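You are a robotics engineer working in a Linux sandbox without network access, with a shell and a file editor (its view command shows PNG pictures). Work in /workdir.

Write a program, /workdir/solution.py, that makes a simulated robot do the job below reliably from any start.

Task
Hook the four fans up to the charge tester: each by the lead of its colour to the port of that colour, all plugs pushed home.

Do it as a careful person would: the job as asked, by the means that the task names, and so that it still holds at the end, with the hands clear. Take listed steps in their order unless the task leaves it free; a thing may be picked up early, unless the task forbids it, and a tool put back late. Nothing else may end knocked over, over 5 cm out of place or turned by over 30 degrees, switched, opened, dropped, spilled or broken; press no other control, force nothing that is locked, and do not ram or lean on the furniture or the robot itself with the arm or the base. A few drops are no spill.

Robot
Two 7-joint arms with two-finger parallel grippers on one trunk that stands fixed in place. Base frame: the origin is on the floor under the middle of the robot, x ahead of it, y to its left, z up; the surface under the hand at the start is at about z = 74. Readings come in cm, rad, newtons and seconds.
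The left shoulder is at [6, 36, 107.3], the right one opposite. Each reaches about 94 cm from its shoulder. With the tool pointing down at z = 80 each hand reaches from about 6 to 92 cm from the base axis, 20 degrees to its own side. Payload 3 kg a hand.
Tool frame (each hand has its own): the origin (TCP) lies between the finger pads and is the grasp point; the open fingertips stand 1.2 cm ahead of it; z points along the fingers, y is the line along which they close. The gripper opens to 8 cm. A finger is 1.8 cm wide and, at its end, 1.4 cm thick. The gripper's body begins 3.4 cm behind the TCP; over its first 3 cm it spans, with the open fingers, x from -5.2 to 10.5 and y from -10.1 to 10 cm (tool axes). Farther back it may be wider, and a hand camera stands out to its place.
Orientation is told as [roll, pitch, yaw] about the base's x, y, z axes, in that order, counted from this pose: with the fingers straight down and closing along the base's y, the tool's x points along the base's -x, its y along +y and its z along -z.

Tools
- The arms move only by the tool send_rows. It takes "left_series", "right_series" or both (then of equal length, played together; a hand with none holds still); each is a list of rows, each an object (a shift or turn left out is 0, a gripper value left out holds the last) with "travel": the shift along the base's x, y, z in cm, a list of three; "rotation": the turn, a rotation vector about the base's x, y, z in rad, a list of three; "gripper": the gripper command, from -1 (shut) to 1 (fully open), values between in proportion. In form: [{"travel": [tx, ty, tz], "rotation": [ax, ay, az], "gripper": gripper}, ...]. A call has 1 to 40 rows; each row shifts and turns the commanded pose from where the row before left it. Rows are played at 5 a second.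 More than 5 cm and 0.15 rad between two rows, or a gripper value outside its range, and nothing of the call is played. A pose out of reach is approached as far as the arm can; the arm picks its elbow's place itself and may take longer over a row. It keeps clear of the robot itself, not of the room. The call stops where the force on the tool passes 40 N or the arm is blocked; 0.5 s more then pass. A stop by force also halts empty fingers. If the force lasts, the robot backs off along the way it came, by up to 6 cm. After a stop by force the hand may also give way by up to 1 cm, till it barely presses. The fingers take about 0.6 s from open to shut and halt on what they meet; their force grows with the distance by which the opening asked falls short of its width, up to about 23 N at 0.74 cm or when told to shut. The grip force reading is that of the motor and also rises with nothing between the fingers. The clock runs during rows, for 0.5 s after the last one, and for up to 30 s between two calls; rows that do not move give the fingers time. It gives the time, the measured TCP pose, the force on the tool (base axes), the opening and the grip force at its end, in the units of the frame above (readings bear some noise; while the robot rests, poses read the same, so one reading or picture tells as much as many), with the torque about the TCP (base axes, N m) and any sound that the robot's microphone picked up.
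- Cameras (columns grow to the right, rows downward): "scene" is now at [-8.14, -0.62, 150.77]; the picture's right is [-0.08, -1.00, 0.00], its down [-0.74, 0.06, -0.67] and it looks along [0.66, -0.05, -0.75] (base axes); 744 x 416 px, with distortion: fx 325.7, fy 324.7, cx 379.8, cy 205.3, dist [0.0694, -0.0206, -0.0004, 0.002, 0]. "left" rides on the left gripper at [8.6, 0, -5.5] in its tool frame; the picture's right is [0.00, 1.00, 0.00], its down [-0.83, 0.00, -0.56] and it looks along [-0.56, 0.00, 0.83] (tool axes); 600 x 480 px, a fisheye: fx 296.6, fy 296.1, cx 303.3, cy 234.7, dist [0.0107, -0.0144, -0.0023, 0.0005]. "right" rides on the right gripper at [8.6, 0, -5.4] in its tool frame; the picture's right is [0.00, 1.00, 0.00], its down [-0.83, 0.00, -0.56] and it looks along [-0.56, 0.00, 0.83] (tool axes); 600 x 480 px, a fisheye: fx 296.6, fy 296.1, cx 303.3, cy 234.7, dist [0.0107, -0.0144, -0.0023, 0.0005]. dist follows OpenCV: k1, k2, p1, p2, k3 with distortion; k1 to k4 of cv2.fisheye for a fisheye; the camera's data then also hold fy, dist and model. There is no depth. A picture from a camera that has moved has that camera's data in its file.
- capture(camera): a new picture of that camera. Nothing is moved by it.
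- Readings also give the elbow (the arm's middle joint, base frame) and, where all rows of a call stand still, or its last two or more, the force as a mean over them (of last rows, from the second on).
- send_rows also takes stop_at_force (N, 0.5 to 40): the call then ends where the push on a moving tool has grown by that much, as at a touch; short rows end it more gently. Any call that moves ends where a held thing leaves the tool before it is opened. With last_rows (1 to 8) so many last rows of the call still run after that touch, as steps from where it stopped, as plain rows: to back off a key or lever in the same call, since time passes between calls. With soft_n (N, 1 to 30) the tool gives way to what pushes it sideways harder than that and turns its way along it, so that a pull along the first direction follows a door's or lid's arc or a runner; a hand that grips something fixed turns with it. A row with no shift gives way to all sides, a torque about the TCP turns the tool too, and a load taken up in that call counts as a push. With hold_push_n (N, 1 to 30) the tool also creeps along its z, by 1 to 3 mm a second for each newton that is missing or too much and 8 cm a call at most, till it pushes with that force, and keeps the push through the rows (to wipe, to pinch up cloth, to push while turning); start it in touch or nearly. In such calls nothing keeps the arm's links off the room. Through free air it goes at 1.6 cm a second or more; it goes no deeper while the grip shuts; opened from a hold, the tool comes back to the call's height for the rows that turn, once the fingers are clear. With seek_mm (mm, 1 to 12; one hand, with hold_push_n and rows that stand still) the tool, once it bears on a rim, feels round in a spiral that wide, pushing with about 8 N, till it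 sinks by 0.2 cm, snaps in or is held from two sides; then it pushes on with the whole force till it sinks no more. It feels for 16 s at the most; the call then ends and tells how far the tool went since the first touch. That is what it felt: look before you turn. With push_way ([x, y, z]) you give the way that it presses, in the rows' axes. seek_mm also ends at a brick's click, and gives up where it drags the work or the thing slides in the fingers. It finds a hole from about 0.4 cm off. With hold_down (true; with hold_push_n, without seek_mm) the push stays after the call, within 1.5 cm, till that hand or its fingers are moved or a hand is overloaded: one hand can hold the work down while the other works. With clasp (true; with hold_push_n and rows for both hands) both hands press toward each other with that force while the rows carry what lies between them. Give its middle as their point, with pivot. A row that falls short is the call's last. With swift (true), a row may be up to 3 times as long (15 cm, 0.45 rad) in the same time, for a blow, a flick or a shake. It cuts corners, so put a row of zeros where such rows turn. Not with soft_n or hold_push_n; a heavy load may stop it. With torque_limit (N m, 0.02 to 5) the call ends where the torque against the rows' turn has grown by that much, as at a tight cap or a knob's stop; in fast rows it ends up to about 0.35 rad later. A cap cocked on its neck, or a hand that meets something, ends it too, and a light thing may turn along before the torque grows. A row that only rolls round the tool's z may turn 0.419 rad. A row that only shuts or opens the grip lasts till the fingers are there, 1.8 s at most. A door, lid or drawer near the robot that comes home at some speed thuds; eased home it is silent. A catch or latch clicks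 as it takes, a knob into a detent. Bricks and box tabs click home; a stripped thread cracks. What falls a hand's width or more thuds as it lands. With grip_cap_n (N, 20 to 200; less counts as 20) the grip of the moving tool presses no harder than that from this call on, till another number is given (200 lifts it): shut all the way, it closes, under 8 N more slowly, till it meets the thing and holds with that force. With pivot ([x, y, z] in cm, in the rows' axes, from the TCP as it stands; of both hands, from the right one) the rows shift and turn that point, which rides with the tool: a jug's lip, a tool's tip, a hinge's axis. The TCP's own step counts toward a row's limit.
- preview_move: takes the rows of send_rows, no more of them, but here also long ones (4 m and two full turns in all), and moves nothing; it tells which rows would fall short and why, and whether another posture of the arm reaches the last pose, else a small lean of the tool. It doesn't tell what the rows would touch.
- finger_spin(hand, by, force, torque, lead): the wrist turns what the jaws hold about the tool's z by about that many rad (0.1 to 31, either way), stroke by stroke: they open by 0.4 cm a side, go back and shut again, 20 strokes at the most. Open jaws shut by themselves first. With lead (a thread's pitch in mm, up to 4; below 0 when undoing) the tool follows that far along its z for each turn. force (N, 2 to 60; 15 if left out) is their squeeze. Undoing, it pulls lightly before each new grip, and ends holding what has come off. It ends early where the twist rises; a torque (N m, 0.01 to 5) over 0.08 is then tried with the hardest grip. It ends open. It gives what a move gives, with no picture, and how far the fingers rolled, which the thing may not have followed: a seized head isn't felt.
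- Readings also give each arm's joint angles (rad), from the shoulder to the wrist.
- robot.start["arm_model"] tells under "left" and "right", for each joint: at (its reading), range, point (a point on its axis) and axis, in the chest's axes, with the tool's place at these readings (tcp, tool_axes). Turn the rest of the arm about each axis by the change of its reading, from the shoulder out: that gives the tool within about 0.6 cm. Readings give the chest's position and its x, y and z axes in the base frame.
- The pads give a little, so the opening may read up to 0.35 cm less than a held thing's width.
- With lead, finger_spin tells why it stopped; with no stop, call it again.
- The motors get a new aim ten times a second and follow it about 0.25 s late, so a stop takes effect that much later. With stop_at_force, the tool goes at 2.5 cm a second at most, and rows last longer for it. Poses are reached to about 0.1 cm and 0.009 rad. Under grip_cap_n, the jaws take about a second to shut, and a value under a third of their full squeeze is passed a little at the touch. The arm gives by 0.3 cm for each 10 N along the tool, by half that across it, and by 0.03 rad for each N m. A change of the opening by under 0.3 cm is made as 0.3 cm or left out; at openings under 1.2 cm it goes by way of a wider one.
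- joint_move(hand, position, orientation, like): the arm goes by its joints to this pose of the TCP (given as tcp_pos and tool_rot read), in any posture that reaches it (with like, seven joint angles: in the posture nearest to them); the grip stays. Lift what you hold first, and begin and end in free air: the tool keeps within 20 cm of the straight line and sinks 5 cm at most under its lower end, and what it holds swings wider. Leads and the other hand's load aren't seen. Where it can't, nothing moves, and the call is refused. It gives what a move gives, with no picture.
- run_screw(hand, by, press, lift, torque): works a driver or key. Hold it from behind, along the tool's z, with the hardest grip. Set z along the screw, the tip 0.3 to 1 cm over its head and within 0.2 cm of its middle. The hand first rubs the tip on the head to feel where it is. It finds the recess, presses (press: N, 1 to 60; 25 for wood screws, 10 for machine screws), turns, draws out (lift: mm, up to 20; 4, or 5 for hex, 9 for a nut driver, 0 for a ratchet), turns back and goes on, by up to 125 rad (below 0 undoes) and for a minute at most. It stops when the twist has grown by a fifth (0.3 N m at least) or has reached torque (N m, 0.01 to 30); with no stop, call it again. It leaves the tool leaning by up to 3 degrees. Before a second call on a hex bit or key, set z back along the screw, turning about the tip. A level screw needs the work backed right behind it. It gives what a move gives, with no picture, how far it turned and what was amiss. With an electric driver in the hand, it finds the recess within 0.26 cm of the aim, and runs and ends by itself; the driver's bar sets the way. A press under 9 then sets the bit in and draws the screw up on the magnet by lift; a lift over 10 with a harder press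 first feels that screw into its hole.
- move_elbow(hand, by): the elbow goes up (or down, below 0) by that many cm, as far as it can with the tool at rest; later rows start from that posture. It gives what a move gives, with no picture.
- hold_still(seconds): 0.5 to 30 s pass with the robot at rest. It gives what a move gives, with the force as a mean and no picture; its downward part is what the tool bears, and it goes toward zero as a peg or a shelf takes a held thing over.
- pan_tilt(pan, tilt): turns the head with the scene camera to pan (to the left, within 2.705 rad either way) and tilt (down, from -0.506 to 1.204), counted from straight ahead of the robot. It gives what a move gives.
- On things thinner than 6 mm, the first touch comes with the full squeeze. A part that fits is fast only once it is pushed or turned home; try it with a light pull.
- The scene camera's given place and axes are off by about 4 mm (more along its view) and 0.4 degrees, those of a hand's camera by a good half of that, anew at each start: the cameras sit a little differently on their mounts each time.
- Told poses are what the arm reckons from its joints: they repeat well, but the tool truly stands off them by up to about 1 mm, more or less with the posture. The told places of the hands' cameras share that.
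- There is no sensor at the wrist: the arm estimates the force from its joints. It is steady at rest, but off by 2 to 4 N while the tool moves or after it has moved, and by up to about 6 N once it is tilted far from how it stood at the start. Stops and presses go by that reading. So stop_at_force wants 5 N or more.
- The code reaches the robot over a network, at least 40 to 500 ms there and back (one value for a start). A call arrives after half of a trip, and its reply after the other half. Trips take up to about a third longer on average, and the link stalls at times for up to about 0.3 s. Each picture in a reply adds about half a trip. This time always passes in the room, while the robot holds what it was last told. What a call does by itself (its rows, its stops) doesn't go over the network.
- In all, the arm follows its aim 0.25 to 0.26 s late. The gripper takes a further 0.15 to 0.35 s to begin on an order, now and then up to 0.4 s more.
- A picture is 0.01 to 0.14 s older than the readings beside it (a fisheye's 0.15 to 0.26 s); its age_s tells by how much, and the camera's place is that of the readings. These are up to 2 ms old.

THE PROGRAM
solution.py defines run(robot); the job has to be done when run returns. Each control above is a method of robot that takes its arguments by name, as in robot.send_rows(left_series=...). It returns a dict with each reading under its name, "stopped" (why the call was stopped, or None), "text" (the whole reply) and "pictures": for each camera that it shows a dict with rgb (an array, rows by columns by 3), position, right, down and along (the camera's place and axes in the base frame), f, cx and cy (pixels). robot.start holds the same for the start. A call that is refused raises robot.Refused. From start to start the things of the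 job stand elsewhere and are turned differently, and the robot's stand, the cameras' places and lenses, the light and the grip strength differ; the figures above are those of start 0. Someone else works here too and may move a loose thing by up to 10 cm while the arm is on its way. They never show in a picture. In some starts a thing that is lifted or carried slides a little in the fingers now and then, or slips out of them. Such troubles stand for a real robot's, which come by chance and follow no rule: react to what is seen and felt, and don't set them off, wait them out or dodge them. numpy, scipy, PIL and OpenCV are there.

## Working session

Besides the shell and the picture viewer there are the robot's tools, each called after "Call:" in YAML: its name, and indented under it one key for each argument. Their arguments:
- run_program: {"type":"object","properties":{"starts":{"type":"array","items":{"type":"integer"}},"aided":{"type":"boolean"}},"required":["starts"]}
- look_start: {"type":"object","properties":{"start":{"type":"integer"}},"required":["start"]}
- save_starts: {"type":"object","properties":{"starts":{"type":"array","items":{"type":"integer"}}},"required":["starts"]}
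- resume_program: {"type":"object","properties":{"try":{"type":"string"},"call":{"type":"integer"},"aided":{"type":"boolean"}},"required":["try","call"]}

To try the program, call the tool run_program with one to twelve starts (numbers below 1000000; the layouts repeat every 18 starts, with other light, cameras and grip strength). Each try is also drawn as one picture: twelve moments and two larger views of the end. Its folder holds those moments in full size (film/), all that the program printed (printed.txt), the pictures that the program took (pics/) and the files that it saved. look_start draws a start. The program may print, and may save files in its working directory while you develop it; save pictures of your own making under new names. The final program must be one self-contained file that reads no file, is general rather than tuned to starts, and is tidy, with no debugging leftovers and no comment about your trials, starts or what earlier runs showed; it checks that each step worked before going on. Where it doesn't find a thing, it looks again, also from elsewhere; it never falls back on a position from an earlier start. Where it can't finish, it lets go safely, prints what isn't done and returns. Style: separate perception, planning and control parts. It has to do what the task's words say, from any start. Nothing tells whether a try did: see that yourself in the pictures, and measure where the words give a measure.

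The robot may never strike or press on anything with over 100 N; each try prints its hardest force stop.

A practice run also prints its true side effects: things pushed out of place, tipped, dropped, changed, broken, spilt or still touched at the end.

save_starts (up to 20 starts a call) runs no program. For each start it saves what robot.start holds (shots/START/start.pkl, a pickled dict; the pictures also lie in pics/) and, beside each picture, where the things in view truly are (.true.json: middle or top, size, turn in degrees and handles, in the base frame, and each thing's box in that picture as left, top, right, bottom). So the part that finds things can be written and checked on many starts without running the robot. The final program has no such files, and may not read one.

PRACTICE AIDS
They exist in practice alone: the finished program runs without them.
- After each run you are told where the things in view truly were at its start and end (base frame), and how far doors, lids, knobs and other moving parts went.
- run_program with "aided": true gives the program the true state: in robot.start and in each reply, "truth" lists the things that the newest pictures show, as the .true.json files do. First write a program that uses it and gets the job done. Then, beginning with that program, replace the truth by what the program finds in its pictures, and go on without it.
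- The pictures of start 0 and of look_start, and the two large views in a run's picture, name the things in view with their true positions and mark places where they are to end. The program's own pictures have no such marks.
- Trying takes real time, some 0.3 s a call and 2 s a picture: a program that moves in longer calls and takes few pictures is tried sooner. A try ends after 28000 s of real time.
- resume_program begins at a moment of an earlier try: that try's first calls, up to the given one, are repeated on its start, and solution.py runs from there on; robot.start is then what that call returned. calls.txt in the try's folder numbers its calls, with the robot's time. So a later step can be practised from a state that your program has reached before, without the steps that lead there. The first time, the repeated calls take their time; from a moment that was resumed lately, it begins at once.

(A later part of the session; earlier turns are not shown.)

```bash
cd /workdir; ls; wc -l src/*.py dev/*.py; cat src/10_geometry.py; cat src/50_plan.py
```

```text
__pycache__
dev
pics
runs
shots
solution.py
src
start0
  132 src/10_geometry.py
  186 src/20_view.py
  165 src/30_bench.py
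  228 src/40_plugs.py
  305 src/50_plan.py
  105 src/70_control.py
  273 src/80_job.py
   64 dev/base.py
   18 dev/build.py
   29 dev/col.py
   26 dev/e1.py
   16 dev/e2.py
   33 dev/e3.py
   22 dev/e4.py
   22 dev/e5.py
    8 dev/ed.py
   77 dev/hooks.py
   58 dev/lib.py
   53 dev/mot.py
   12 dev/show.py
   14 dev/t_bench.py
    9 dev/t_hold.py
   10 dev/t_lay.py
   31 dev/t_model.py
   13 dev/t_plan.py
   27 dev/t_plugs.py
   32 dev/util.py
 1968 total
"""Hook four fans up to a charge tester, each by the lead of its colour.

Lengths are in cm, angles in rad, places in the robot's base frame. The parts
are: geometry, perception, planning, control, and the job that ties them up.
"""
import collections
import functools
import itertools
import math
from dataclasses import dataclass, field, replace

import cv2
import numpy as np
from scipy import ndimage
from scipy.optimize import least_squares
from scipy.spatial import cKDTree
from scipy.spatial.transform import Rotation

# =============================================================================
# Geometry: sizes of the things and of the hand
# =============================================================================

TABLE_Z = 74.0
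UP = np.array([0.0, 0.0, 1.0])
HANDS = ("left", "right")

# Colours as multiples of the table top's red, green and blue.
COLOURS = {"pink": (2.90, 2.04, 2.28), "yellow": (2.93, 2.65, 1.33),
           "green": (1.77, 2.59, 2.10), "blue": (1.62, 2.24, 2.77)}

# Wide plugs go into the tester, narrow ones into the fans.
KINDS = ("wide", "narrow")
PLUG_WIDTH = {"wide": 1.7, "narrow": 1.3}
PLUG_TIP = {"wide": 1.0, "narrow": 0.8}
PLUG_LENGTH = 2.6
PLUG_HEIGHT = 1.0
PLUG_BOOT = 1.0
LEAD_LENGTH = 51.0

SOCKET_SIZE = {"wide": (1.3, 0.58), "narrow": (0.95, 0.38)}
SOCKET_HEIGHT = 3.6
PORT_PITCH = 5.2
TESTER_TOP = 5.9
FAN_TOP = 5.0
FAN_WIDTH = 3.6

TOOL_DOWN = np.diag([-1.0, 1.0, -1.0])
CAMERA_PLACE = np.array([8.6, 0.0, -5.5])
CAMERA_DIP = 0.974
FINGERTIP = 1.25
HAND_BODY = 3.4


def unit(v):
    v = np.asarray(v, float)
    return v / np.maximum(np.linalg.norm(v, axis=-1, keepdims=True), 1e-12)


def wrap(angle):
    return (angle + math.pi) % (2 * math.pi) - math.pi


def direction(heading):
    return np.array([math.cos(heading), math.sin(heading), 0.0])


def bearing(v):
    return math.atan2(v[1], v[0])


def at_height(point, height):
    """The point above or below the given one at that height over the table."""
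    return np.array([point[0], point[1], TABLE_Z + height])


def turned(yaw=0.0, pitch=0.0, roll=0.0):
    return Rotation.from_euler("xyz", [roll, pitch, yaw]).as_matrix()


def tool_axes(yaw=0.0, pitch=0.0, roll=0.0):
    return turned(yaw, pitch, roll) @ TOOL_DOWN


@dataclass
class Pose:
    """A frame: its origin and, as columns, its axes."""
    pos: np.ndarray
    axes: np.ndarray

    def outer(self, points):
        return np.asarray(points, float) @ self.axes.T + self.pos

    def inner(self, points):
        return (np.asarray(points, float) - self.pos) @ self.axes

    def __matmul__(self, other):
        return Pose(self.outer(other.pos), self.axes @ other.axes)

    def inverse(self):
        return Pose(-self.pos @ self.axes, self.axes.T)

    def shifted(self, by):
        return Pose(self.pos + by, self.axes)

    def nudged(self, step):
        """Shifted by step[:3] and turned by step[3:], both in its own axes."""
        return self @ Pose(np.asarray(step[:3], float), Rotation.from_rotvec(step[3:]).as_matrix())

    def turn_to(self, other):
        return Rotation.from_matrix(other.axes @ self.axes.T).as_rotvec()

    @property
    def heading(self):
        return bearing(self.axes[:, 0])


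@dataclass
class Box:
    frame: Pose
    low: tuple
    high: tuple

    def corners(self, margin=0.0):
        spans = [(a - margin, b + margin) for a, b in zip(self.low, self.high)]
        return self.frame.outer(list(itertools.product(*spans)))

    def distance(self, points):
        """Signed distance of the points from the box."""
        p = self.frame.inner(points)
        over = np.maximum(np.array(self.low) - p, p - np.array(self.high))
        return np.linalg.norm(np.maximum(over, 0), axis=-1) + np.minimum(over.max(axis=-1), 0)



# =============================================================================
# Planning
# =============================================================================

SIDE = {"left": 1, "right": -1}
OTHER = {"left": "right", "right": "left"}
CARRY_HEIGHT = 9.0
HANG_HEIGHT = 52.0      # a lead held by a plug at this height hangs just clear of the table,
HANG_BEHIND = 7.3       # and this far behind that plug
# Heights of the held plug and its distances from the other one while the lead is laid down.
LAYING = ((48.0, 9.0), (44.0, 16.0), (36.0, 26.0), (25.0, 36.0))


@dataclass
class Stance:
    """A pose of a hand; its yaw is not wrapped, so it also tells how the wrist is wound."""
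    pos: np.ndarray
    yaw: float = 0.0
    pitch: float = 0.0
    roll: float = 0.0

    @property
    def tool(self):
        return Pose(np.asarray(self.pos, float), tool_axes(self.yaw, self.pitch, self.roll))

    def shifted(self, by):
        return Stance(self.pos + np.asarray(by, float), self.yaw, self.pitch, self.roll)

    def at_height(self, height):
        return Stance(at_height(self.pos, height), self.yaw, self.pitch, self.roll)

    def numbers(self):
        return np.array([*self.pos, self.yaw, self.pitch, self.roll])


def shoulder(hand):
    return np.array([6.0, 36.0 * SIDE[hand], 107.3])


def parked(hand):
    return Stance(np.array([42.0, 50.0 * SIDE[hand], TABLE_Z + 38.0]))


def looking_at(target, distance, yaw, dip):
    """The stance in which the hand's camera looks down at the target by the angle dip."""
    sight = direction(yaw) * math.cos(dip) - UP * math.sin(dip)
    pitch = dip - CAMERA_DIP
    return Stance(target - distance * sight - tool_axes(yaw, pitch) @ CAMERA_PLACE, yaw, pitch)


def holding(hold, pose, near_yaw):
    """The stance that puts a held plug at the pose, with the wrist wound nearest to that yaw."""
    tool = pose @ hold.inverse()
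    roll, pitch, yaw = Rotation.from_matrix(tool.axes @ TOOL_DOWN).as_euler("xyz")
    return Stance(tool.pos, near_yaw + wrap(yaw - near_yaw), pitch, roll)


def facing(hold, socket, back=0.0, up=0.0, nose_up=0.0):
    """The stance that holds a plug in line with the socket, that far from its seat."""
    tip = np.array([PLUG_LENGTH / 2 + 0.5, 0, 0])
    pose = seat(socket).nudged([tip[0] - back, 0, up, 0, -nose_up, 0]).nudged([*-tip, 0, 0, 0])
    return holding(hold, pose, socket.heading)


def showing(socket):
    """The stance before the socket in which a held plug shows against the bare table."""
    return Stance(socket.outer([-11.0, 0, 1.0]), socket.heading)


def strain(hand, *stances):
    """0 for stances that the arm takes with ease, 1 at its limits and inf beyond them."""
    worst = 0.0
    for stance in stances:
        z = stance.tool.axes[:, 2]
        flange = stance.pos - 20.7 * z - shoulder(hand)
        stretch = np.linalg.norm(flange - 8.8 * unit(flange - (flange @ z) * z))
        wound = SIDE[hand] * (stance.yaw - bearing(flange))
        worst = max(worst, (stretch - 66) / 5, (27 - stretch) / 5, (wound - 1.9) / 0.4, (-3.3 - wound) / 0.4)
    return worst if worst <= 1 else math.inf


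@functools.lru_cache(maxsize=None)
def hand_points(opening):
    """Points on the lower faces of the fingers, their links, the hand's body and its camera."""
    def face(xs, ys, z):
        spans = [np.linspace(a, b, math.ceil(abs(b - a) / 0.9) + 1) for a, b in (xs, ys)]
        return [(x, side * y, z) for x, y in itertools.product(*spans) for side in (1, -1)]
    inside = opening / 2
    return np.array(face((-0.9, 0.9), (inside, inside + 1.4), FINGERTIP) + face((-1.0, 1.0), (inside, inside + 3.0), -0.8)
                    + face((-5.2, 3.2), (0, 10.1), -HAND_BODY) + face((3.2, 10.5), (0, 4.5), -HAND_BODY))


def clearance(stance, opening, boxes):
    points = stance.tool.outer(hand_points(opening))
    return min([box.distance(points).min() for box in boxes if box.distance(stance.pos) < 17], default=5.0)


@dataclass
class Grasp:
    """A way to take a plug. Only the style "ahead" holds it ready to be plugged in."""
    hand: str
    plug: Plug
    style: str
    stance: Stance
    opening: float
    cost: float

    @property
    def hold(self):
        """The plug's frame in the tool's."""
        plug = self.plug
        return self.stance.tool.inverse() @ lying(plug.pose.pos, plug.pose.heading, plug.kind, plug.on_edge)

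    @property
    def ready(self):
        return self.style == "ahead" and not self.plug.on_edge


# The style, the hand's yaw from the plug's heading, and the cost.
GRASP_STYLES = (("ahead", 0.0, 0.0), ("reversed", math.pi, 1.0),
                ("lengthwise", math.pi / 2, 2.0), ("lengthwise", -math.pi / 2, 2.0))


@dataclass
class Move:
    """What to do next: take a plug, carry it by way of some stances, and plug it in or set it down."""
    grasp: Grasp
    cost: float
    draw: list = field(default_factory=list)    # pulls the lead out from among the others, till it hangs
    lay: list = field(default_factory=list)     # turns the hanging lead round and lays it down
    rest: Stance = None                         # where to set the plug down, if it is not plugged in


def by_cost(options):
    return sorted((option for option in options if option and option.cost < math.inf), key=lambda option: option.cost)


def bow(bench, colour):
    """Points along the lead as it will lie once both its plugs are in."""
    a, b = (bench.sockets[colour, kind].outer([-3.5, 0, 0]) for kind in KINDS)
    half = np.linalg.norm(b - a) / 2
    depth = math.sqrt(max(2 * ((LEAD_LENGTH - 5) / math.pi) ** 2 - half ** 2, 1.0))
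    angles = np.linspace(0, math.pi, 40)[:, None]
    return (a + b) / 2 + np.cos(angles) * (a - b) / 2 - np.sin(angles) * depth * bench.frame.axes[:, 0]


class Planner:
    """Finds the moves that a scene allows. Grasps that have failed before count against them."""

    def __init__(self, scene, bench, failures):
        self.scene, self.bench, self.failures = scene, bench, failures
        self.fixtures = bench.fixtures()
        self._lay_spots = {}

    def next_move(self):
        """The best move of all, or None. A lead that is plugged in at one end is finished first."""
        begun = {plug.colour for plug in self.scene.seated}
        options = []
        for plug in self.scene.plugs:
            order = -8.0 if plug.colour in begun else self.covering(plug.colour)
            options += [(move.cost + order, move) for move in self.moves(plug)[:1]]
        print("   options", [(m.grasp.plug.key, round(float(m.cost), 1), round(float(c), 1)) for c, m in options])  # DEV
        return min(options, key=lambda option: option[0])[1] if options else None

    def moves(self, plug):
        """The moves that begin with taking this plug, best first."""
        grasps = self.grasps(plug)
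        if plug.kind == "narrow" and self.anchor(plug) is None:
            return by_cost(self.pull(grasp) for grasp in grasps[:4])
        moves = by_cost(self.plugging(grasp) for grasp in grasps)
        if not moves or moves[0].cost > 3.0:
            moves += [self.shift(grasp) for grasp in grasps[:3]]
        return by_cost(moves)

    def covering(self, colour):
        """How much the lead, once hooked up, would be in the way of the others' wide plugs."""
        gaps = [np.linalg.norm((bow(self.bench, colour) - plug.pose.pos)[:, :2], axis=1).min()
                for plug in self.scene.plugs if plug.kind == "wide" and plug.colour != colour]
        return sum(1.5 * max(0.0, 7.0 - gap) for gap in gaps)

    def crowding(self, plug):
        room = self.scene.room(plug.pose.outer([(x, 0, 0) for x in (-3, 0, 3)]), plug.colour)
        return 0.8 * np.maximum(6.0 - room, 0).mean()

    def anchor(self, plug):
        """Where the plug's cord comes from, if the lead's other plug is in."""
        return next((other.pose.outer([-4, 0, 0]) for other in self.scene.seated if other.key == plug.mate), None)

    def grasps(self, plug, styles=GRASP_STYLES):
        """The ways to take the plug that keep the hand off the other things, best first."""
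        scene, found = self.scene, []
        plugs = [other.box() for other in scene.plugs + scene.seated if other.key != plug.key]
        buried = scene.room(plug.pose.outer([(x, 0, 0) for x in (-1.5, -0.75, 0, 0.75)]), plug.colour).min() < 0.4
        for (style, turn, cost), pitch in itertools.product(styles, (0.0, -0.25, 0.15, 0.25)):
            lengthwise = style == "lengthwise"
            opening = 6.4 if lengthwise else plug.width + 1.3
            yaw = wrap(plug.pose.heading + turn)
            tip = plug.pose.outer([0.0 if lengthwise else -0.35, 0, 0])
            swept = sheet(Pose(tip, turned(yaw)), (-0.9, 0.9), (-opening / 2 - 1.4, opening / 2 + 1.4), 0.3)
            crowded = scene.room(swept, plug.colour).min() < 0.25
            height = (0.45 if crowded or lengthwise else 0.08) + 0.5 * abs(pitch) * (not lengthwise)
            stance = Stance(at_height(tip, height) - FINGERTIP * tool_axes(yaw, pitch)[:, 2], yaw, pitch)
            if clearance(stance, opening, self.fixtures) < 0.4 or clearance(stance, opening, plugs) < 0.1:
                continue
            cost += 2.0 * abs(pitch) + 2.5 * crowded + 5.0 * buried
            for hand, turns in itertools.product(HANDS, (-1, 0, 1)):
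                wound = Stance(stance.pos, yaw + 2 * math.pi * turns, pitch)
                effort = strain(hand, wound, wound.at_height(CARRY_HEIGHT))
                across = max(0.0, -SIDE[hand] * stance.pos[1]) / 40
                failed = self.failures[plug.key, style]
                found.append(Grasp(hand, plug, style, wound, opening, cost + 2 * effort + across + 1.2 * failed))
        return by_cost(found)

    def plugging_cost(self, grasp):
        if not grasp.ready:
            return math.inf
        home = facing(grasp.hold, self.bench.sockets[grasp.plug.key])
        return grasp.cost + 2 * strain(grasp.hand, home) if home.pitch < 0.16 else math.inf

    def plugging(self, grasp):
        """The move that plugs the plug in; a loose lead is first laid the right way round."""
        cost = self.plugging_cost(grasp)
        if cost == math.inf:
            return None
        if self.anchor(grasp.plug) is not None or self.lies_right(grasp.plug):
            return Move(grasp, cost)

        def at(place, height, heading):
            return holding(grasp.hold, Pose(at_height(place, height), turned(heading)), heading)

        start = grasp.stance.yaw
        for later, spot in self.lay_spots(grasp.plug):
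            foot, heading = spot.outer([2.0, 0, 0]), wrap(spot.heading + math.pi)
            turn = [at(foot + HANG_BEHIND * direction(a), HANG_HEIGHT, a) for a in np.linspace(start, heading, 7)]
            outward = max(0.0, (turn[0].pos - grasp.stance.pos) @ direction(start))
            draw = [at(grasp.plug.pose.pos + 0.8 * outward * direction(start), 16.0, start), turn[0]]
            lay = turn[1:] + [at(foot + way * direction(heading), height, heading) for height, way in LAYING]
            effort = strain(grasp.hand, *draw, *lay)
            if effort <= 1:
                return Move(grasp, cost + 0.5 * later + effort, draw, lay)
        return None

    def sides(self, plug):
        """How far to the left the plug's socket lies, and 1 if its mate's lies farther left, else -1."""
        here, there = (self.bench.frame.inner(self.bench.sockets[key].pos)[1] for key in (plug.key, plug.mate))
        return here, math.copysign(1, there - here)

    def lies_right(self, plug):
        """Whether the lead already runs from this plug toward the side of its other socket."""
        mate = next((other for other in self.scene.plugs if other.key == plug.mate), None)
        if mate is None:
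            return False
        here, side = self.sides(plug)
        own, other = side * (self.bench.frame.inner([plug.pose.pos, mate.pose.pos])[:, 1] - here)
        return 25 < other < 52 and own < 12 and side * math.sin(mate.pose.heading - self.bench.frame.heading) > 0.5

    def lay_spots(self, plug):
        """Where to lay the lead's other plug so that the lead will lie in a plain bow; best first."""
        if plug.key not in self._lay_spots:
            frame, spots = self.bench.frame, []
            here, side = self.sides(plug)
            for depth, slack in itertools.product(np.arange(14, 27, 2.0), (0, 3, 6)):
                place = frame.outer([-depth, here + side * (LEAD_LENGTH - 0.5 * depth - slack), 0])
                mate = Plug(*plug.mate, lying(place, frame.heading + side * math.pi / 2, plug.mate[1]))
                later = min(map(self.plugging_cost, self.grasps(mate, GRASP_STYLES[:1])), default=math.inf)
                if self.bench.table.distance(place) < -6:
                    spots.append((min(later, 6.0) + self.crowding(mate) + 0.12 * abs(depth - 19) + 0.1 * slack, mate.pose))
            self._lay_spots[plug.key] = sorted(spots, key=lambda spot: spot[0])[:8]
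        return self._lay_spots[plug.key]

    def shift(self, grasp):
        """The move that sets the plug down nearby, where it can be taken and plugged in."""
        plug, anchor, spots = grasp.plug, self.anchor(grasp.plug), []
        trail = plug.pose.outer([-30, 0, 0]) if anchor is None else anchor
        for place in sheet(self.bench.frame, (-28, -14), (-52, 52), 2.0).reshape(-1, 3):
            way, span = np.linalg.norm(place - plug.pose.pos), np.linalg.norm(place - trail)
            if way > 3 and (anchor is None or 22 < span < 43) and self.bench.table.distance(place) < -6:
                there = Plug(*plug.key, lying(place, bearing(place - trail), plug.kind))
                bowing = max(0.0, np.linalg.norm(plug.pose.pos - trail) - span)
                spots.append((0.06 * way + 0.1 * bowing + self.crowding(there), there))
        moves = []
        for cost, there in sorted(spots, key=lambda spot: spot[0])[:150]:
            pose = lying(there.pose.pos, there.pose.heading, plug.kind, plug.on_edge).shifted(0.2 * UP)
            rest = holding(grasp.hold, pose, grasp.stance.yaw + wrap(pose.heading - plug.pose.heading))
            if strain(grasp.hand, rest, rest.at_height(CARRY_HEIGHT)) < 0.8 and clearance(rest, grasp.opening, self.fixtures) > 0.5:
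                later = next(filter(None, map(self.plugging, self.grasps(there, GRASP_STYLES[:1]))), None)
                if later:
                    moves.append(Move(grasp, grasp.cost + 1.5 + cost + later.cost, rest=rest))
            if len(moves) == 4:
                break
        return min(moves, key=lambda move: move.cost, default=None)

    def pull(self, grasp):
        """The move that drags a loose lead along by one plug, to bring out the other one."""
        pose, moves = grasp.plug.pose, []
        for turn, way in itertools.product(np.linspace(-1.2, 1.2, 9), (14.0, 10.0, 6.0)):
            place = pose.pos + way * direction(pose.heading + turn) + 0.2 * UP
            rest = holding(grasp.hold, Pose(place, turned(turn / 3) @ pose.axes), grasp.stance.yaw)
            if (self.bench.table.distance(place) < -6 and strain(grasp.hand, rest) < 0.8
                    and clearance(rest, grasp.opening, self.fixtures) > 1.0):
                cost = 0.1 * abs(self.bench.frame.inner(place)[0] + 22) + 0.15 * (14 - way * math.cos(turn))
                moves.append(Move(grasp, grasp.cost + 9.0 + cost, rest=rest))
        return min(moves, key=lambda move: move.cost, default=None)
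```

```bash
cd /workdir; cat src/70_control.py; cat src/80_job.py
```

```text
# =============================================================================
# Control
# =============================================================================

ROWS_A_SECOND = 5
ROWS_A_CALL = 40


class Setback(Exception):
    """A step has not worked."""


class Arms:
    """Moves the hands, works the fingers and takes pictures."""

    def __init__(self, robot):
        self.robot = robot
        self.readings = robot.start
        self.mounts = dict.fromkeys(HANDS)

    def stance(self, hand):
        pos = np.array(self.readings[f"{hand}_tcp_pos"], float)
        roll, pitch, yaw = self.readings[f"{hand}_tool_rot"]
        wound = SIDE[hand] * self.readings[f"{hand}_joint angles"][6] + bearing(pos - shoulder(hand))
        return Stance(pos, wound + wrap(yaw - wound), pitch, roll)

    def opening(self, hand):
        return self.readings[f"{hand}_opening"]

    def heard(self, sound):
        return any(line.startswith("heard") and sound in line for line in self.readings["text"].splitlines())

    def _send(self, series, **options):
        """Play the rows; tells whether they ran to their end."""
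        self.readings = self.robot.send_rows(**{f"{hand}_series": rows for hand, rows in series.items()}, **options)
        dev_sent(self, series)  # DEV
        return not self.readings["stopped"]

    def _rows(self, hand, way, speed, count=None):
        """Rows that run through the stances, easing in and out."""
        knots = np.array([s.numbers() for s in [self.stance(hand), *way]])
        legs = np.diff(knots, axis=0)
        cost = np.maximum(np.linalg.norm(legs[:, :3], axis=1) / (speed / ROWS_A_SECOND), np.abs(legs[:, 3:]).sum(axis=1) / 0.14)
        marks = np.concatenate([[0], np.cumsum(cost + 1e-6)])
        count = count or math.ceil(marks[-1]) + 2
        pace = np.minimum(np.minimum(np.arange(1, count + 1), np.arange(count, 0, -1)), 3)
        times = np.concatenate([[0], np.cumsum(pace)]) * marks[-1] / pace.sum()
        steps = np.array([np.interp(times, marks, column) for column in knots.T]).T
        tools = [Stance(s[:3], *s[3:]).tool for s in steps]
        return [{"travel": (b.pos - a.pos).tolist(), "rotation": a.turn_to(b).tolist()} for a, b in zip(tools, tools[1:])]

    def move(self, hand, *way, speed=20.0, opening=None, touch=None, settle=False):
        """Go through the stances, with touch only till the push has grown by that much.

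        Tells whether the hand got to the last one.
        """
        rows = self._rows(hand, way, speed) + [{}] * (2 if settle else 0)
        if opening is not None:
            rows[0]["gripper"] = opening / 4 - 1
        options = {} if touch is None else {"stop_at_force": touch}
        for first in range(0, len(rows), ROWS_A_CALL):
            if not self._send({hand: rows[first:first + ROWS_A_CALL]}, **options):
                break
        return self.is_at(hand, way[-1])

    def move_both(self, ways, opening=None):
        """Move both hands at once, each through its own stances."""
        count = max(len(self._rows(hand, way, 20.0)) for hand, way in ways.items())
        series = {hand: self._rows(hand, way, 20.0, count) + [{}, {}] for hand, way in ways.items()}
        for rows in series.values():
            if opening is not None:
                rows[0]["gripper"] = opening / 4 - 1
        for first in range(0, count + 2, ROWS_A_CALL):
            if not self._send({hand: rows[first:first + ROWS_A_CALL] for hand, rows in series.items()}):
                break

    def is_at(self, hand, stance, within=0.5):
        now = self.stance(hand).tool
        return np.linalg.norm(now.pos - stance.pos) < within and np.linalg.norm(now.turn_to(stance.tool)) < 0.1 * within

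    def grip(self, hand, opening):
        self._send({hand: [{"gripper": opening / 4 - 1}]})
        return self.opening(hand)

    def push(self, hand, way, force, seek=None):
        """Push that way, with seek feeling round for the hole first; tells whether it snapped."""
        options = {} if seek is None else {"seek_mm": seek}
        self._send({hand: [{}] * 10}, hold_push_n=force, push_way=way.tolist(), **options)
        return self.heard("snap")

    def view(self, hand, picture):
        """The view of a picture just taken. Open fingers in it show how the camera sits."""
        tool, opening = self.stance(hand).tool, self.opening(hand)
        if self.mounts[hand] is None and opening > 7.9:
            self.mounts[hand] = fit_mount(View(picture), tool)
        view = View(picture, self.mounts[hand])
        view.mask_hand(tool, opening)
        return view

    def look(self, hand):
        reply = self.robot.capture(camera=hand)
        dev_looked(self, hand, reply)  # DEV
        return self.view(hand, reply["pictures"][hand])


# =============================================================================
# The job
# =============================================================================

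MOST_MOVES = 40
MOST_MOVES = 20  # DEV
# Tries at a socket: how widely to feel for it (mm), and how much to raise the plug's nose,
# which the push itself lowers again.
INSERTIONS = ((4, 0.03), (6, 0.10), (8, -0.02))


class Job:
    """Looks, plans one move, carries it out and looks again, till all plugs are home."""

    def __init__(self, arms):
        self.arms = arms
        self.bench = None
        self.home = set()
        self.failures = collections.Counter()

    # ---- looking ----

    def look_with_both(self, stance_of):
        self.arms.move_both({hand: self.way_to(hand, stance_of(SIDE[hand])) for hand in HANDS}, opening=8.0)
        return [self.arms.look(hand) for hand in HANDS]

    def look_from(self, hand, stance, opening=None):
        """Go there with one hand, the other one out of its way, and take a picture."""
        other = OTHER[hand]
        if not self.arms.is_at(other, parked(other), 3.0):
            self.arms.move(other, *self.way_to(other, parked(other)))
        self.arms.move(hand, *self.way_to(hand, stance), opening=opening, settle=True)
        return self.arms.look(hand)

    def way_to(self, hand, goal):
        """Stances that lead the empty hand to the goal, over the things on the table."""
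        now, safe = self.arms.stance(hand), 16.0
        if np.linalg.norm((goal.pos - now.pos)[:2]) < 14 and abs(goal.yaw - now.yaw) < 0.5:
            return [goal]
        return [s.at_height(safe) for s in (now, goal) if s.pos[2] < TABLE_Z + safe] + [goal]

    def find_fixtures(self):
        """Find the tester and the fans from above."""
        views = [self.arms.view(hand, picture) for hand, picture in self.arms.readings["pictures"].items() if hand in HANDS]
        for x, y, distance in ((85, 18, 55), (70, 28, 50), (95, 24, 45)):
            views = views[-2:] + self.look_with_both(lambda side: looking_at(at_height((x, side * y), 0), distance, 0, 0.87))
            self.bench = find_bench(views[-2:]) or find_bench(views)
            if self.bench:
                return
        raise Setback("the tester and the four fans were not found")

    def survey_sockets(self):
        """Measure each socket in near views from the front."""
        bench, views = self.bench, []
        heading = bench.frame.heading
        targets = [s.pos for key, s in bench.sockets.items() if key[1] == "narrow"]
        targets += list(bench.frame.outer([(0, y, SOCKET_HEIGHT) for y in (-8, -2, 2, 8)]))
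        missing = set(bench.sockets)
        for distance, dip in ((17, 0.6), (15, 0.55), (19, 0.5)):
            for target in sorted(targets, key=lambda p: -p[1]):
                views.append(self.look_from(self.nearer_hand(target), looking_at(target, distance, heading, dip)))
            for key in sorted(missing):
                socket = locate_socket(views, bench.sockets[key], key)
                if socket is not None:
                    bench.sockets[key] = socket
                    missing.remove(key)
            if not missing:
                return align_ports(bench)
            targets, views = [bench.sockets[key].outer([0, y, 0]) for key in missing for y in (-6, 0, 6)], []
        raise Setback("not all sockets were found")

    def nearer_hand(self, place):
        return "left" if self.bench.frame.inner(place)[1] > 0 else "right"

    def seated(self):
        return [Plug(*key, seat(self.bench.sockets[key])) for key in sorted(self.home)]

    def read(self, views, points, wanted, close=False):
        seated = self.seated()
        scene = read_scene(views, points, self.bench.fixtures() + [plug.box() for plug in seated], wanted, close)
        scene.seated = seated
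        return scene

    def overview(self, variant=0):
        """Look the table over: which plugs are still in, and where the others lie."""
        frame = self.bench.frame
        x, y, distance = ((-6, 24, 42), (0, 34, 36), (-10, 16, 34))[variant % 3]
        views = self.look_with_both(lambda side: looking_at(frame.outer([x, side * y, 0]), distance, frame.heading, 1.2))
        table = self.bench.table = self.bench.table or find_table(views, frame)
        self.home = {key for key in self.home if seat_gap(views, self.bench, key) < math.inf or self.inspect(key) < math.inf}
        points = sheet(frame.shifted(0.55 * UP), (table.low[0] - 2, 15), (table.low[1] - 2, table.high[1] + 2), 0.15)
        return self.read(views, points, set(self.bench.sockets) - self.home)

    def inspect(self, key):
        """How far the plug stands out of its seat, by a near view from above."""
        socket = self.bench.sockets[key]
        stance = looking_at(socket.outer([12, 0, 0]), 24, socket.heading, 0.72)
        return seat_gap([self.look_from(self.nearer_hand(socket.pos), stance)], self.bench, key)

    def close_in(self, move, scene):
        """Hover over the plug and plan again from a near view, till plan and view agree."""
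        for _ in range(4):
            grasp = move.grasp
            view = self.look_from(grasp.hand, grasp.stance.at_height(CARRY_HEIGHT + 1), grasp.opening)
            points = sheet(Pose(at_height(grasp.plug.pose.pos, 0.4), self.bench.frame.axes), (-13, 13), (-13, 13), 0.1)
            near = self.read([view], points, {grasp.plug.key, grasp.plug.mate} - self.home, close=True)
            plug = next((plug for plug in near.plugs if plug.key == grasp.plug.key), None)
            if plug is None:
                raise Setback("it no longer lies where it was seen")
            dev_plug("close", plug)  # DEV
            scene = scene.updated(near, plug, 7.0)
            moves = Planner(scene, self.bench, self.failures).moves(plug)
            if not moves:
                raise Setback("there is no room to take it")

            def alike(other):
                return (other.grasp.hand == grasp.hand and abs(other.grasp.stance.yaw - grasp.stance.yaw) < 0.4
                        and np.linalg.norm(other.grasp.stance.pos - grasp.stance.pos) < 3.0)
            move = min(moves, key=lambda other: other.cost - 1.5 * alike(other))
            if alike(move):
                return move
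        raise Setback("it doesn't lie still")

    # ---- handling ----

    def take(self, grasp):
        arms, hand = self.arms, grasp.hand
        above = [grasp.stance.at_height(CARRY_HEIGHT), grasp.stance.shifted(2.0 * UP)]
        if not arms.move(hand, *above, speed=12.0, opening=grasp.opening):
            raise Setback("the hand didn't get over it")
        arms.move(hand, grasp.stance, speed=2.5, touch=7.0)
        if not arms.is_at(hand, grasp.stance, 0.65):
            raise Setback("the fingers met something beside it")
        width = arms.grip(hand, 0.0)
        least, most = (2.4, 5.0) if grasp.style == "lengthwise" else (grasp.plug.width - 0.22, grasp.plug.width + 0.12)
        if not least < width < most:
            raise Setback(f"the fingers closed to {width:.2f} cm")

    def carry(self, hand, *way, **options):
        width = self.arms.opening(hand)
        self.arms.move(hand, *way, **options)
        dev_trace(self, hand)  # DEV
        if self.arms.opening(hand) < min(0.8, width - 0.15):
            raise Setback("it slipped out of the fingers")
        if not self.arms.is_at(hand, way[-1], 2.0):
            raise Setback("the hand was held up on its way")

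    def set_down(self, grasp, rest):
        arms, hand = self.arms, grasp.hand
        self.carry(hand, grasp.stance.at_height(CARRY_HEIGHT - 2), rest.at_height(CARRY_HEIGHT - 2), speed=12.0)
        if grasp.plug.on_edge:
            tilt = {"pitch": 0.7} if grasp.style == "lengthwise" else {"roll": math.copysign(0.6, -math.sin(rest.yaw))}
            self.carry(hand, replace(rest.at_height(4.5), **tilt), speed=5.0, touch=10.0)
        else:
            self.carry(hand, rest.shifted(1.5 * UP), speed=10.0)
            arms.move(hand, rest, speed=2.5, touch=7.0)

    def plug_in(self, grasp):
        """Bring the held plug before its socket, see how it sits in the fingers and push it home."""
        arms, hand, plug = self.arms, grasp.hand, grasp.plug
        socket, hold = self.bench.sockets[plug.key], grasp.hold
        inward = socket.axes[:, 0]
        way = [facing(hold, socket, 10.0, CARRY_HEIGHT - SOCKET_HEIGHT)]
        for seek, nose_up in INSERTIONS:
            self.carry(hand, *way, showing(socket), speed=15.0, settle=True)
            hold = read_hold(arms.look(hand), arms.stance(hand).tool, plug, hold)
            if hold is None:
                raise Setback("it doesn't show between the fingers")
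            dev_plug("held", Plug(*plug.key, arms.stance(hand).tool @ hold))  # DEV
            home = facing(hold, socket, nose_up=nose_up)
            if abs(home.pitch) > 0.55 or clearance(home, PLUG_WIDTH[plug.kind], self.bench.fixtures()) < 0.05:
                raise Setback("it has shifted in the fingers")
            self.carry(hand, home.shifted(-3.0 * inward), home.shifted(-(PLUG_TIP[plug.kind] + 0.5) * inward), speed=7.0)
            snapped = arms.push(hand, inward, 26.0, seek)
            if not snapped and (home.pos - arms.stance(hand).pos) @ inward < 0.5:
                snapped = arms.push(hand, inward, 30.0)
            print("   pushed", snapped, ((arms.stance(hand).pos - home.pos) @ socket.axes).round(2))  # DEV
            if snapped:
                self.home.add(plug.key)
                return
            self.carry(hand, arms.stance(hand).shifted(-2.5 * inward), speed=3.0)
            way = []
        raise Setback("it didn't snap in")

    def let_go(self, hand, opening):
        self.arms.grip(hand, min(8.0, max(opening, self.arms.opening(hand) + 1.0)))
        now = self.arms.stance(hand)
        if now.pos[2] < TABLE_Z + CARRY_HEIGHT + 3:
            self.arms.move(hand, now.at_height(CARRY_HEIGHT + 3), speed=12.0)

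    def put_back(self, grasp):
        """Lower whatever the hand still holds onto the open table."""
        arms, hand, frame = self.arms, grasp.hand, self.bench.frame
        now = arms.stance(hand)
        if arms.opening(hand) < 0.15 or now.pos[2] < TABLE_Z + 2.5:
            return
        x, y, height = frame.inner(now.pos)
        over = Stance(frame.outer([np.clip(x, -26, -14), np.clip(y, -50, 50), height]), now.yaw, grasp.stance.pitch)
        arms.move(hand, over, over.at_height(2.2), speed=10.0, touch=10.0)

    def carry_out(self, move, scene):
        grasp = move.grasp
        try:
            move = self.close_in(move, scene)
        except Setback as setback:
            return self.note(grasp, setback)
        grasp = move.grasp
        print("MOVE", grasp.plug.key, grasp.hand, grasp.style, grasp.stance.numbers().round(2), "cost", round(move.cost, 1), "lay" if move.lay else "", move.rest and move.rest.numbers().round(2))  # DEV
        try:
            self.take(grasp)
            if move.rest:
                self.set_down(grasp, move.rest)
            else:
                self.carry(grasp.hand, grasp.stance.at_height(CARRY_HEIGHT), speed=12.0)
                if move.draw:
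                    self.carry(grasp.hand, *move.draw, speed=15.0, settle=True)
                    self.carry(grasp.hand, *move.lay, speed=15.0)
                self.plug_in(grasp)
        except Setback as setback:
            self.note(grasp, setback)
            self.put_back(grasp)
        self.let_go(grasp.hand, grasp.opening)

    def note(self, grasp, setback):
        print(f"The {grasp.plug.kind} {grasp.plug.colour} plug needs another go: {setback}.")
        self.failures[grasp.plug.key, grasp.style] += 1

    def check_all(self):
        """Look at each plug from near; tells whether all of them are home."""
        for key in sorted(self.home, key=lambda key: self.bench.sockets[key].pos[1]):
            if self.inspect(key) == math.inf:
                self.home.remove(key)
        return len(self.home) == len(self.bench.sockets)

    # ---- the whole ----

    def hook_up(self):
        if not dev_resume(self):  # DEV
            self.find_fixtures(); self.survey_sockets()  # DEV
        #FINAL self.find_fixtures()
        #FINAL self.survey_sockets()
        fruitless = 0
        for _ in range(MOST_MOVES):
            dev_state(self)  # DEV
            if len(self.home) == len(self.bench.sockets) and self.check_all():
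                return
            scene = self.overview(fruitless)
            dev_scene(self, scene)  # DEV
            move = Planner(scene, self.bench, self.failures).next_move()
            fruitless = 0 if move else fruitless + 1
            if move:
                self.carry_out(move, scene)
            elif fruitless == 3:
                raise Setback("no loose plug can be taken")

    def withdraw(self):
        self.arms.move_both({hand: self.way_to(hand, parked(hand)) for hand in HANDS})

    def report(self):
        loose = [f"{kind} {colour}" for colour in COLOURS for kind in KINDS if (colour, kind) not in self.home]
        print(f"Not done; plugs not home: {', '.join(loose)}." if loose else "All four fans are hooked up.")


def run(robot):
    job = Job(Arms(robot))
    try:
        job.hook_up()
    except (Setback, robot.Refused) as trouble:
        print(f"Stopping: {trouble}.")
    job.withdraw()
    job.report()
```

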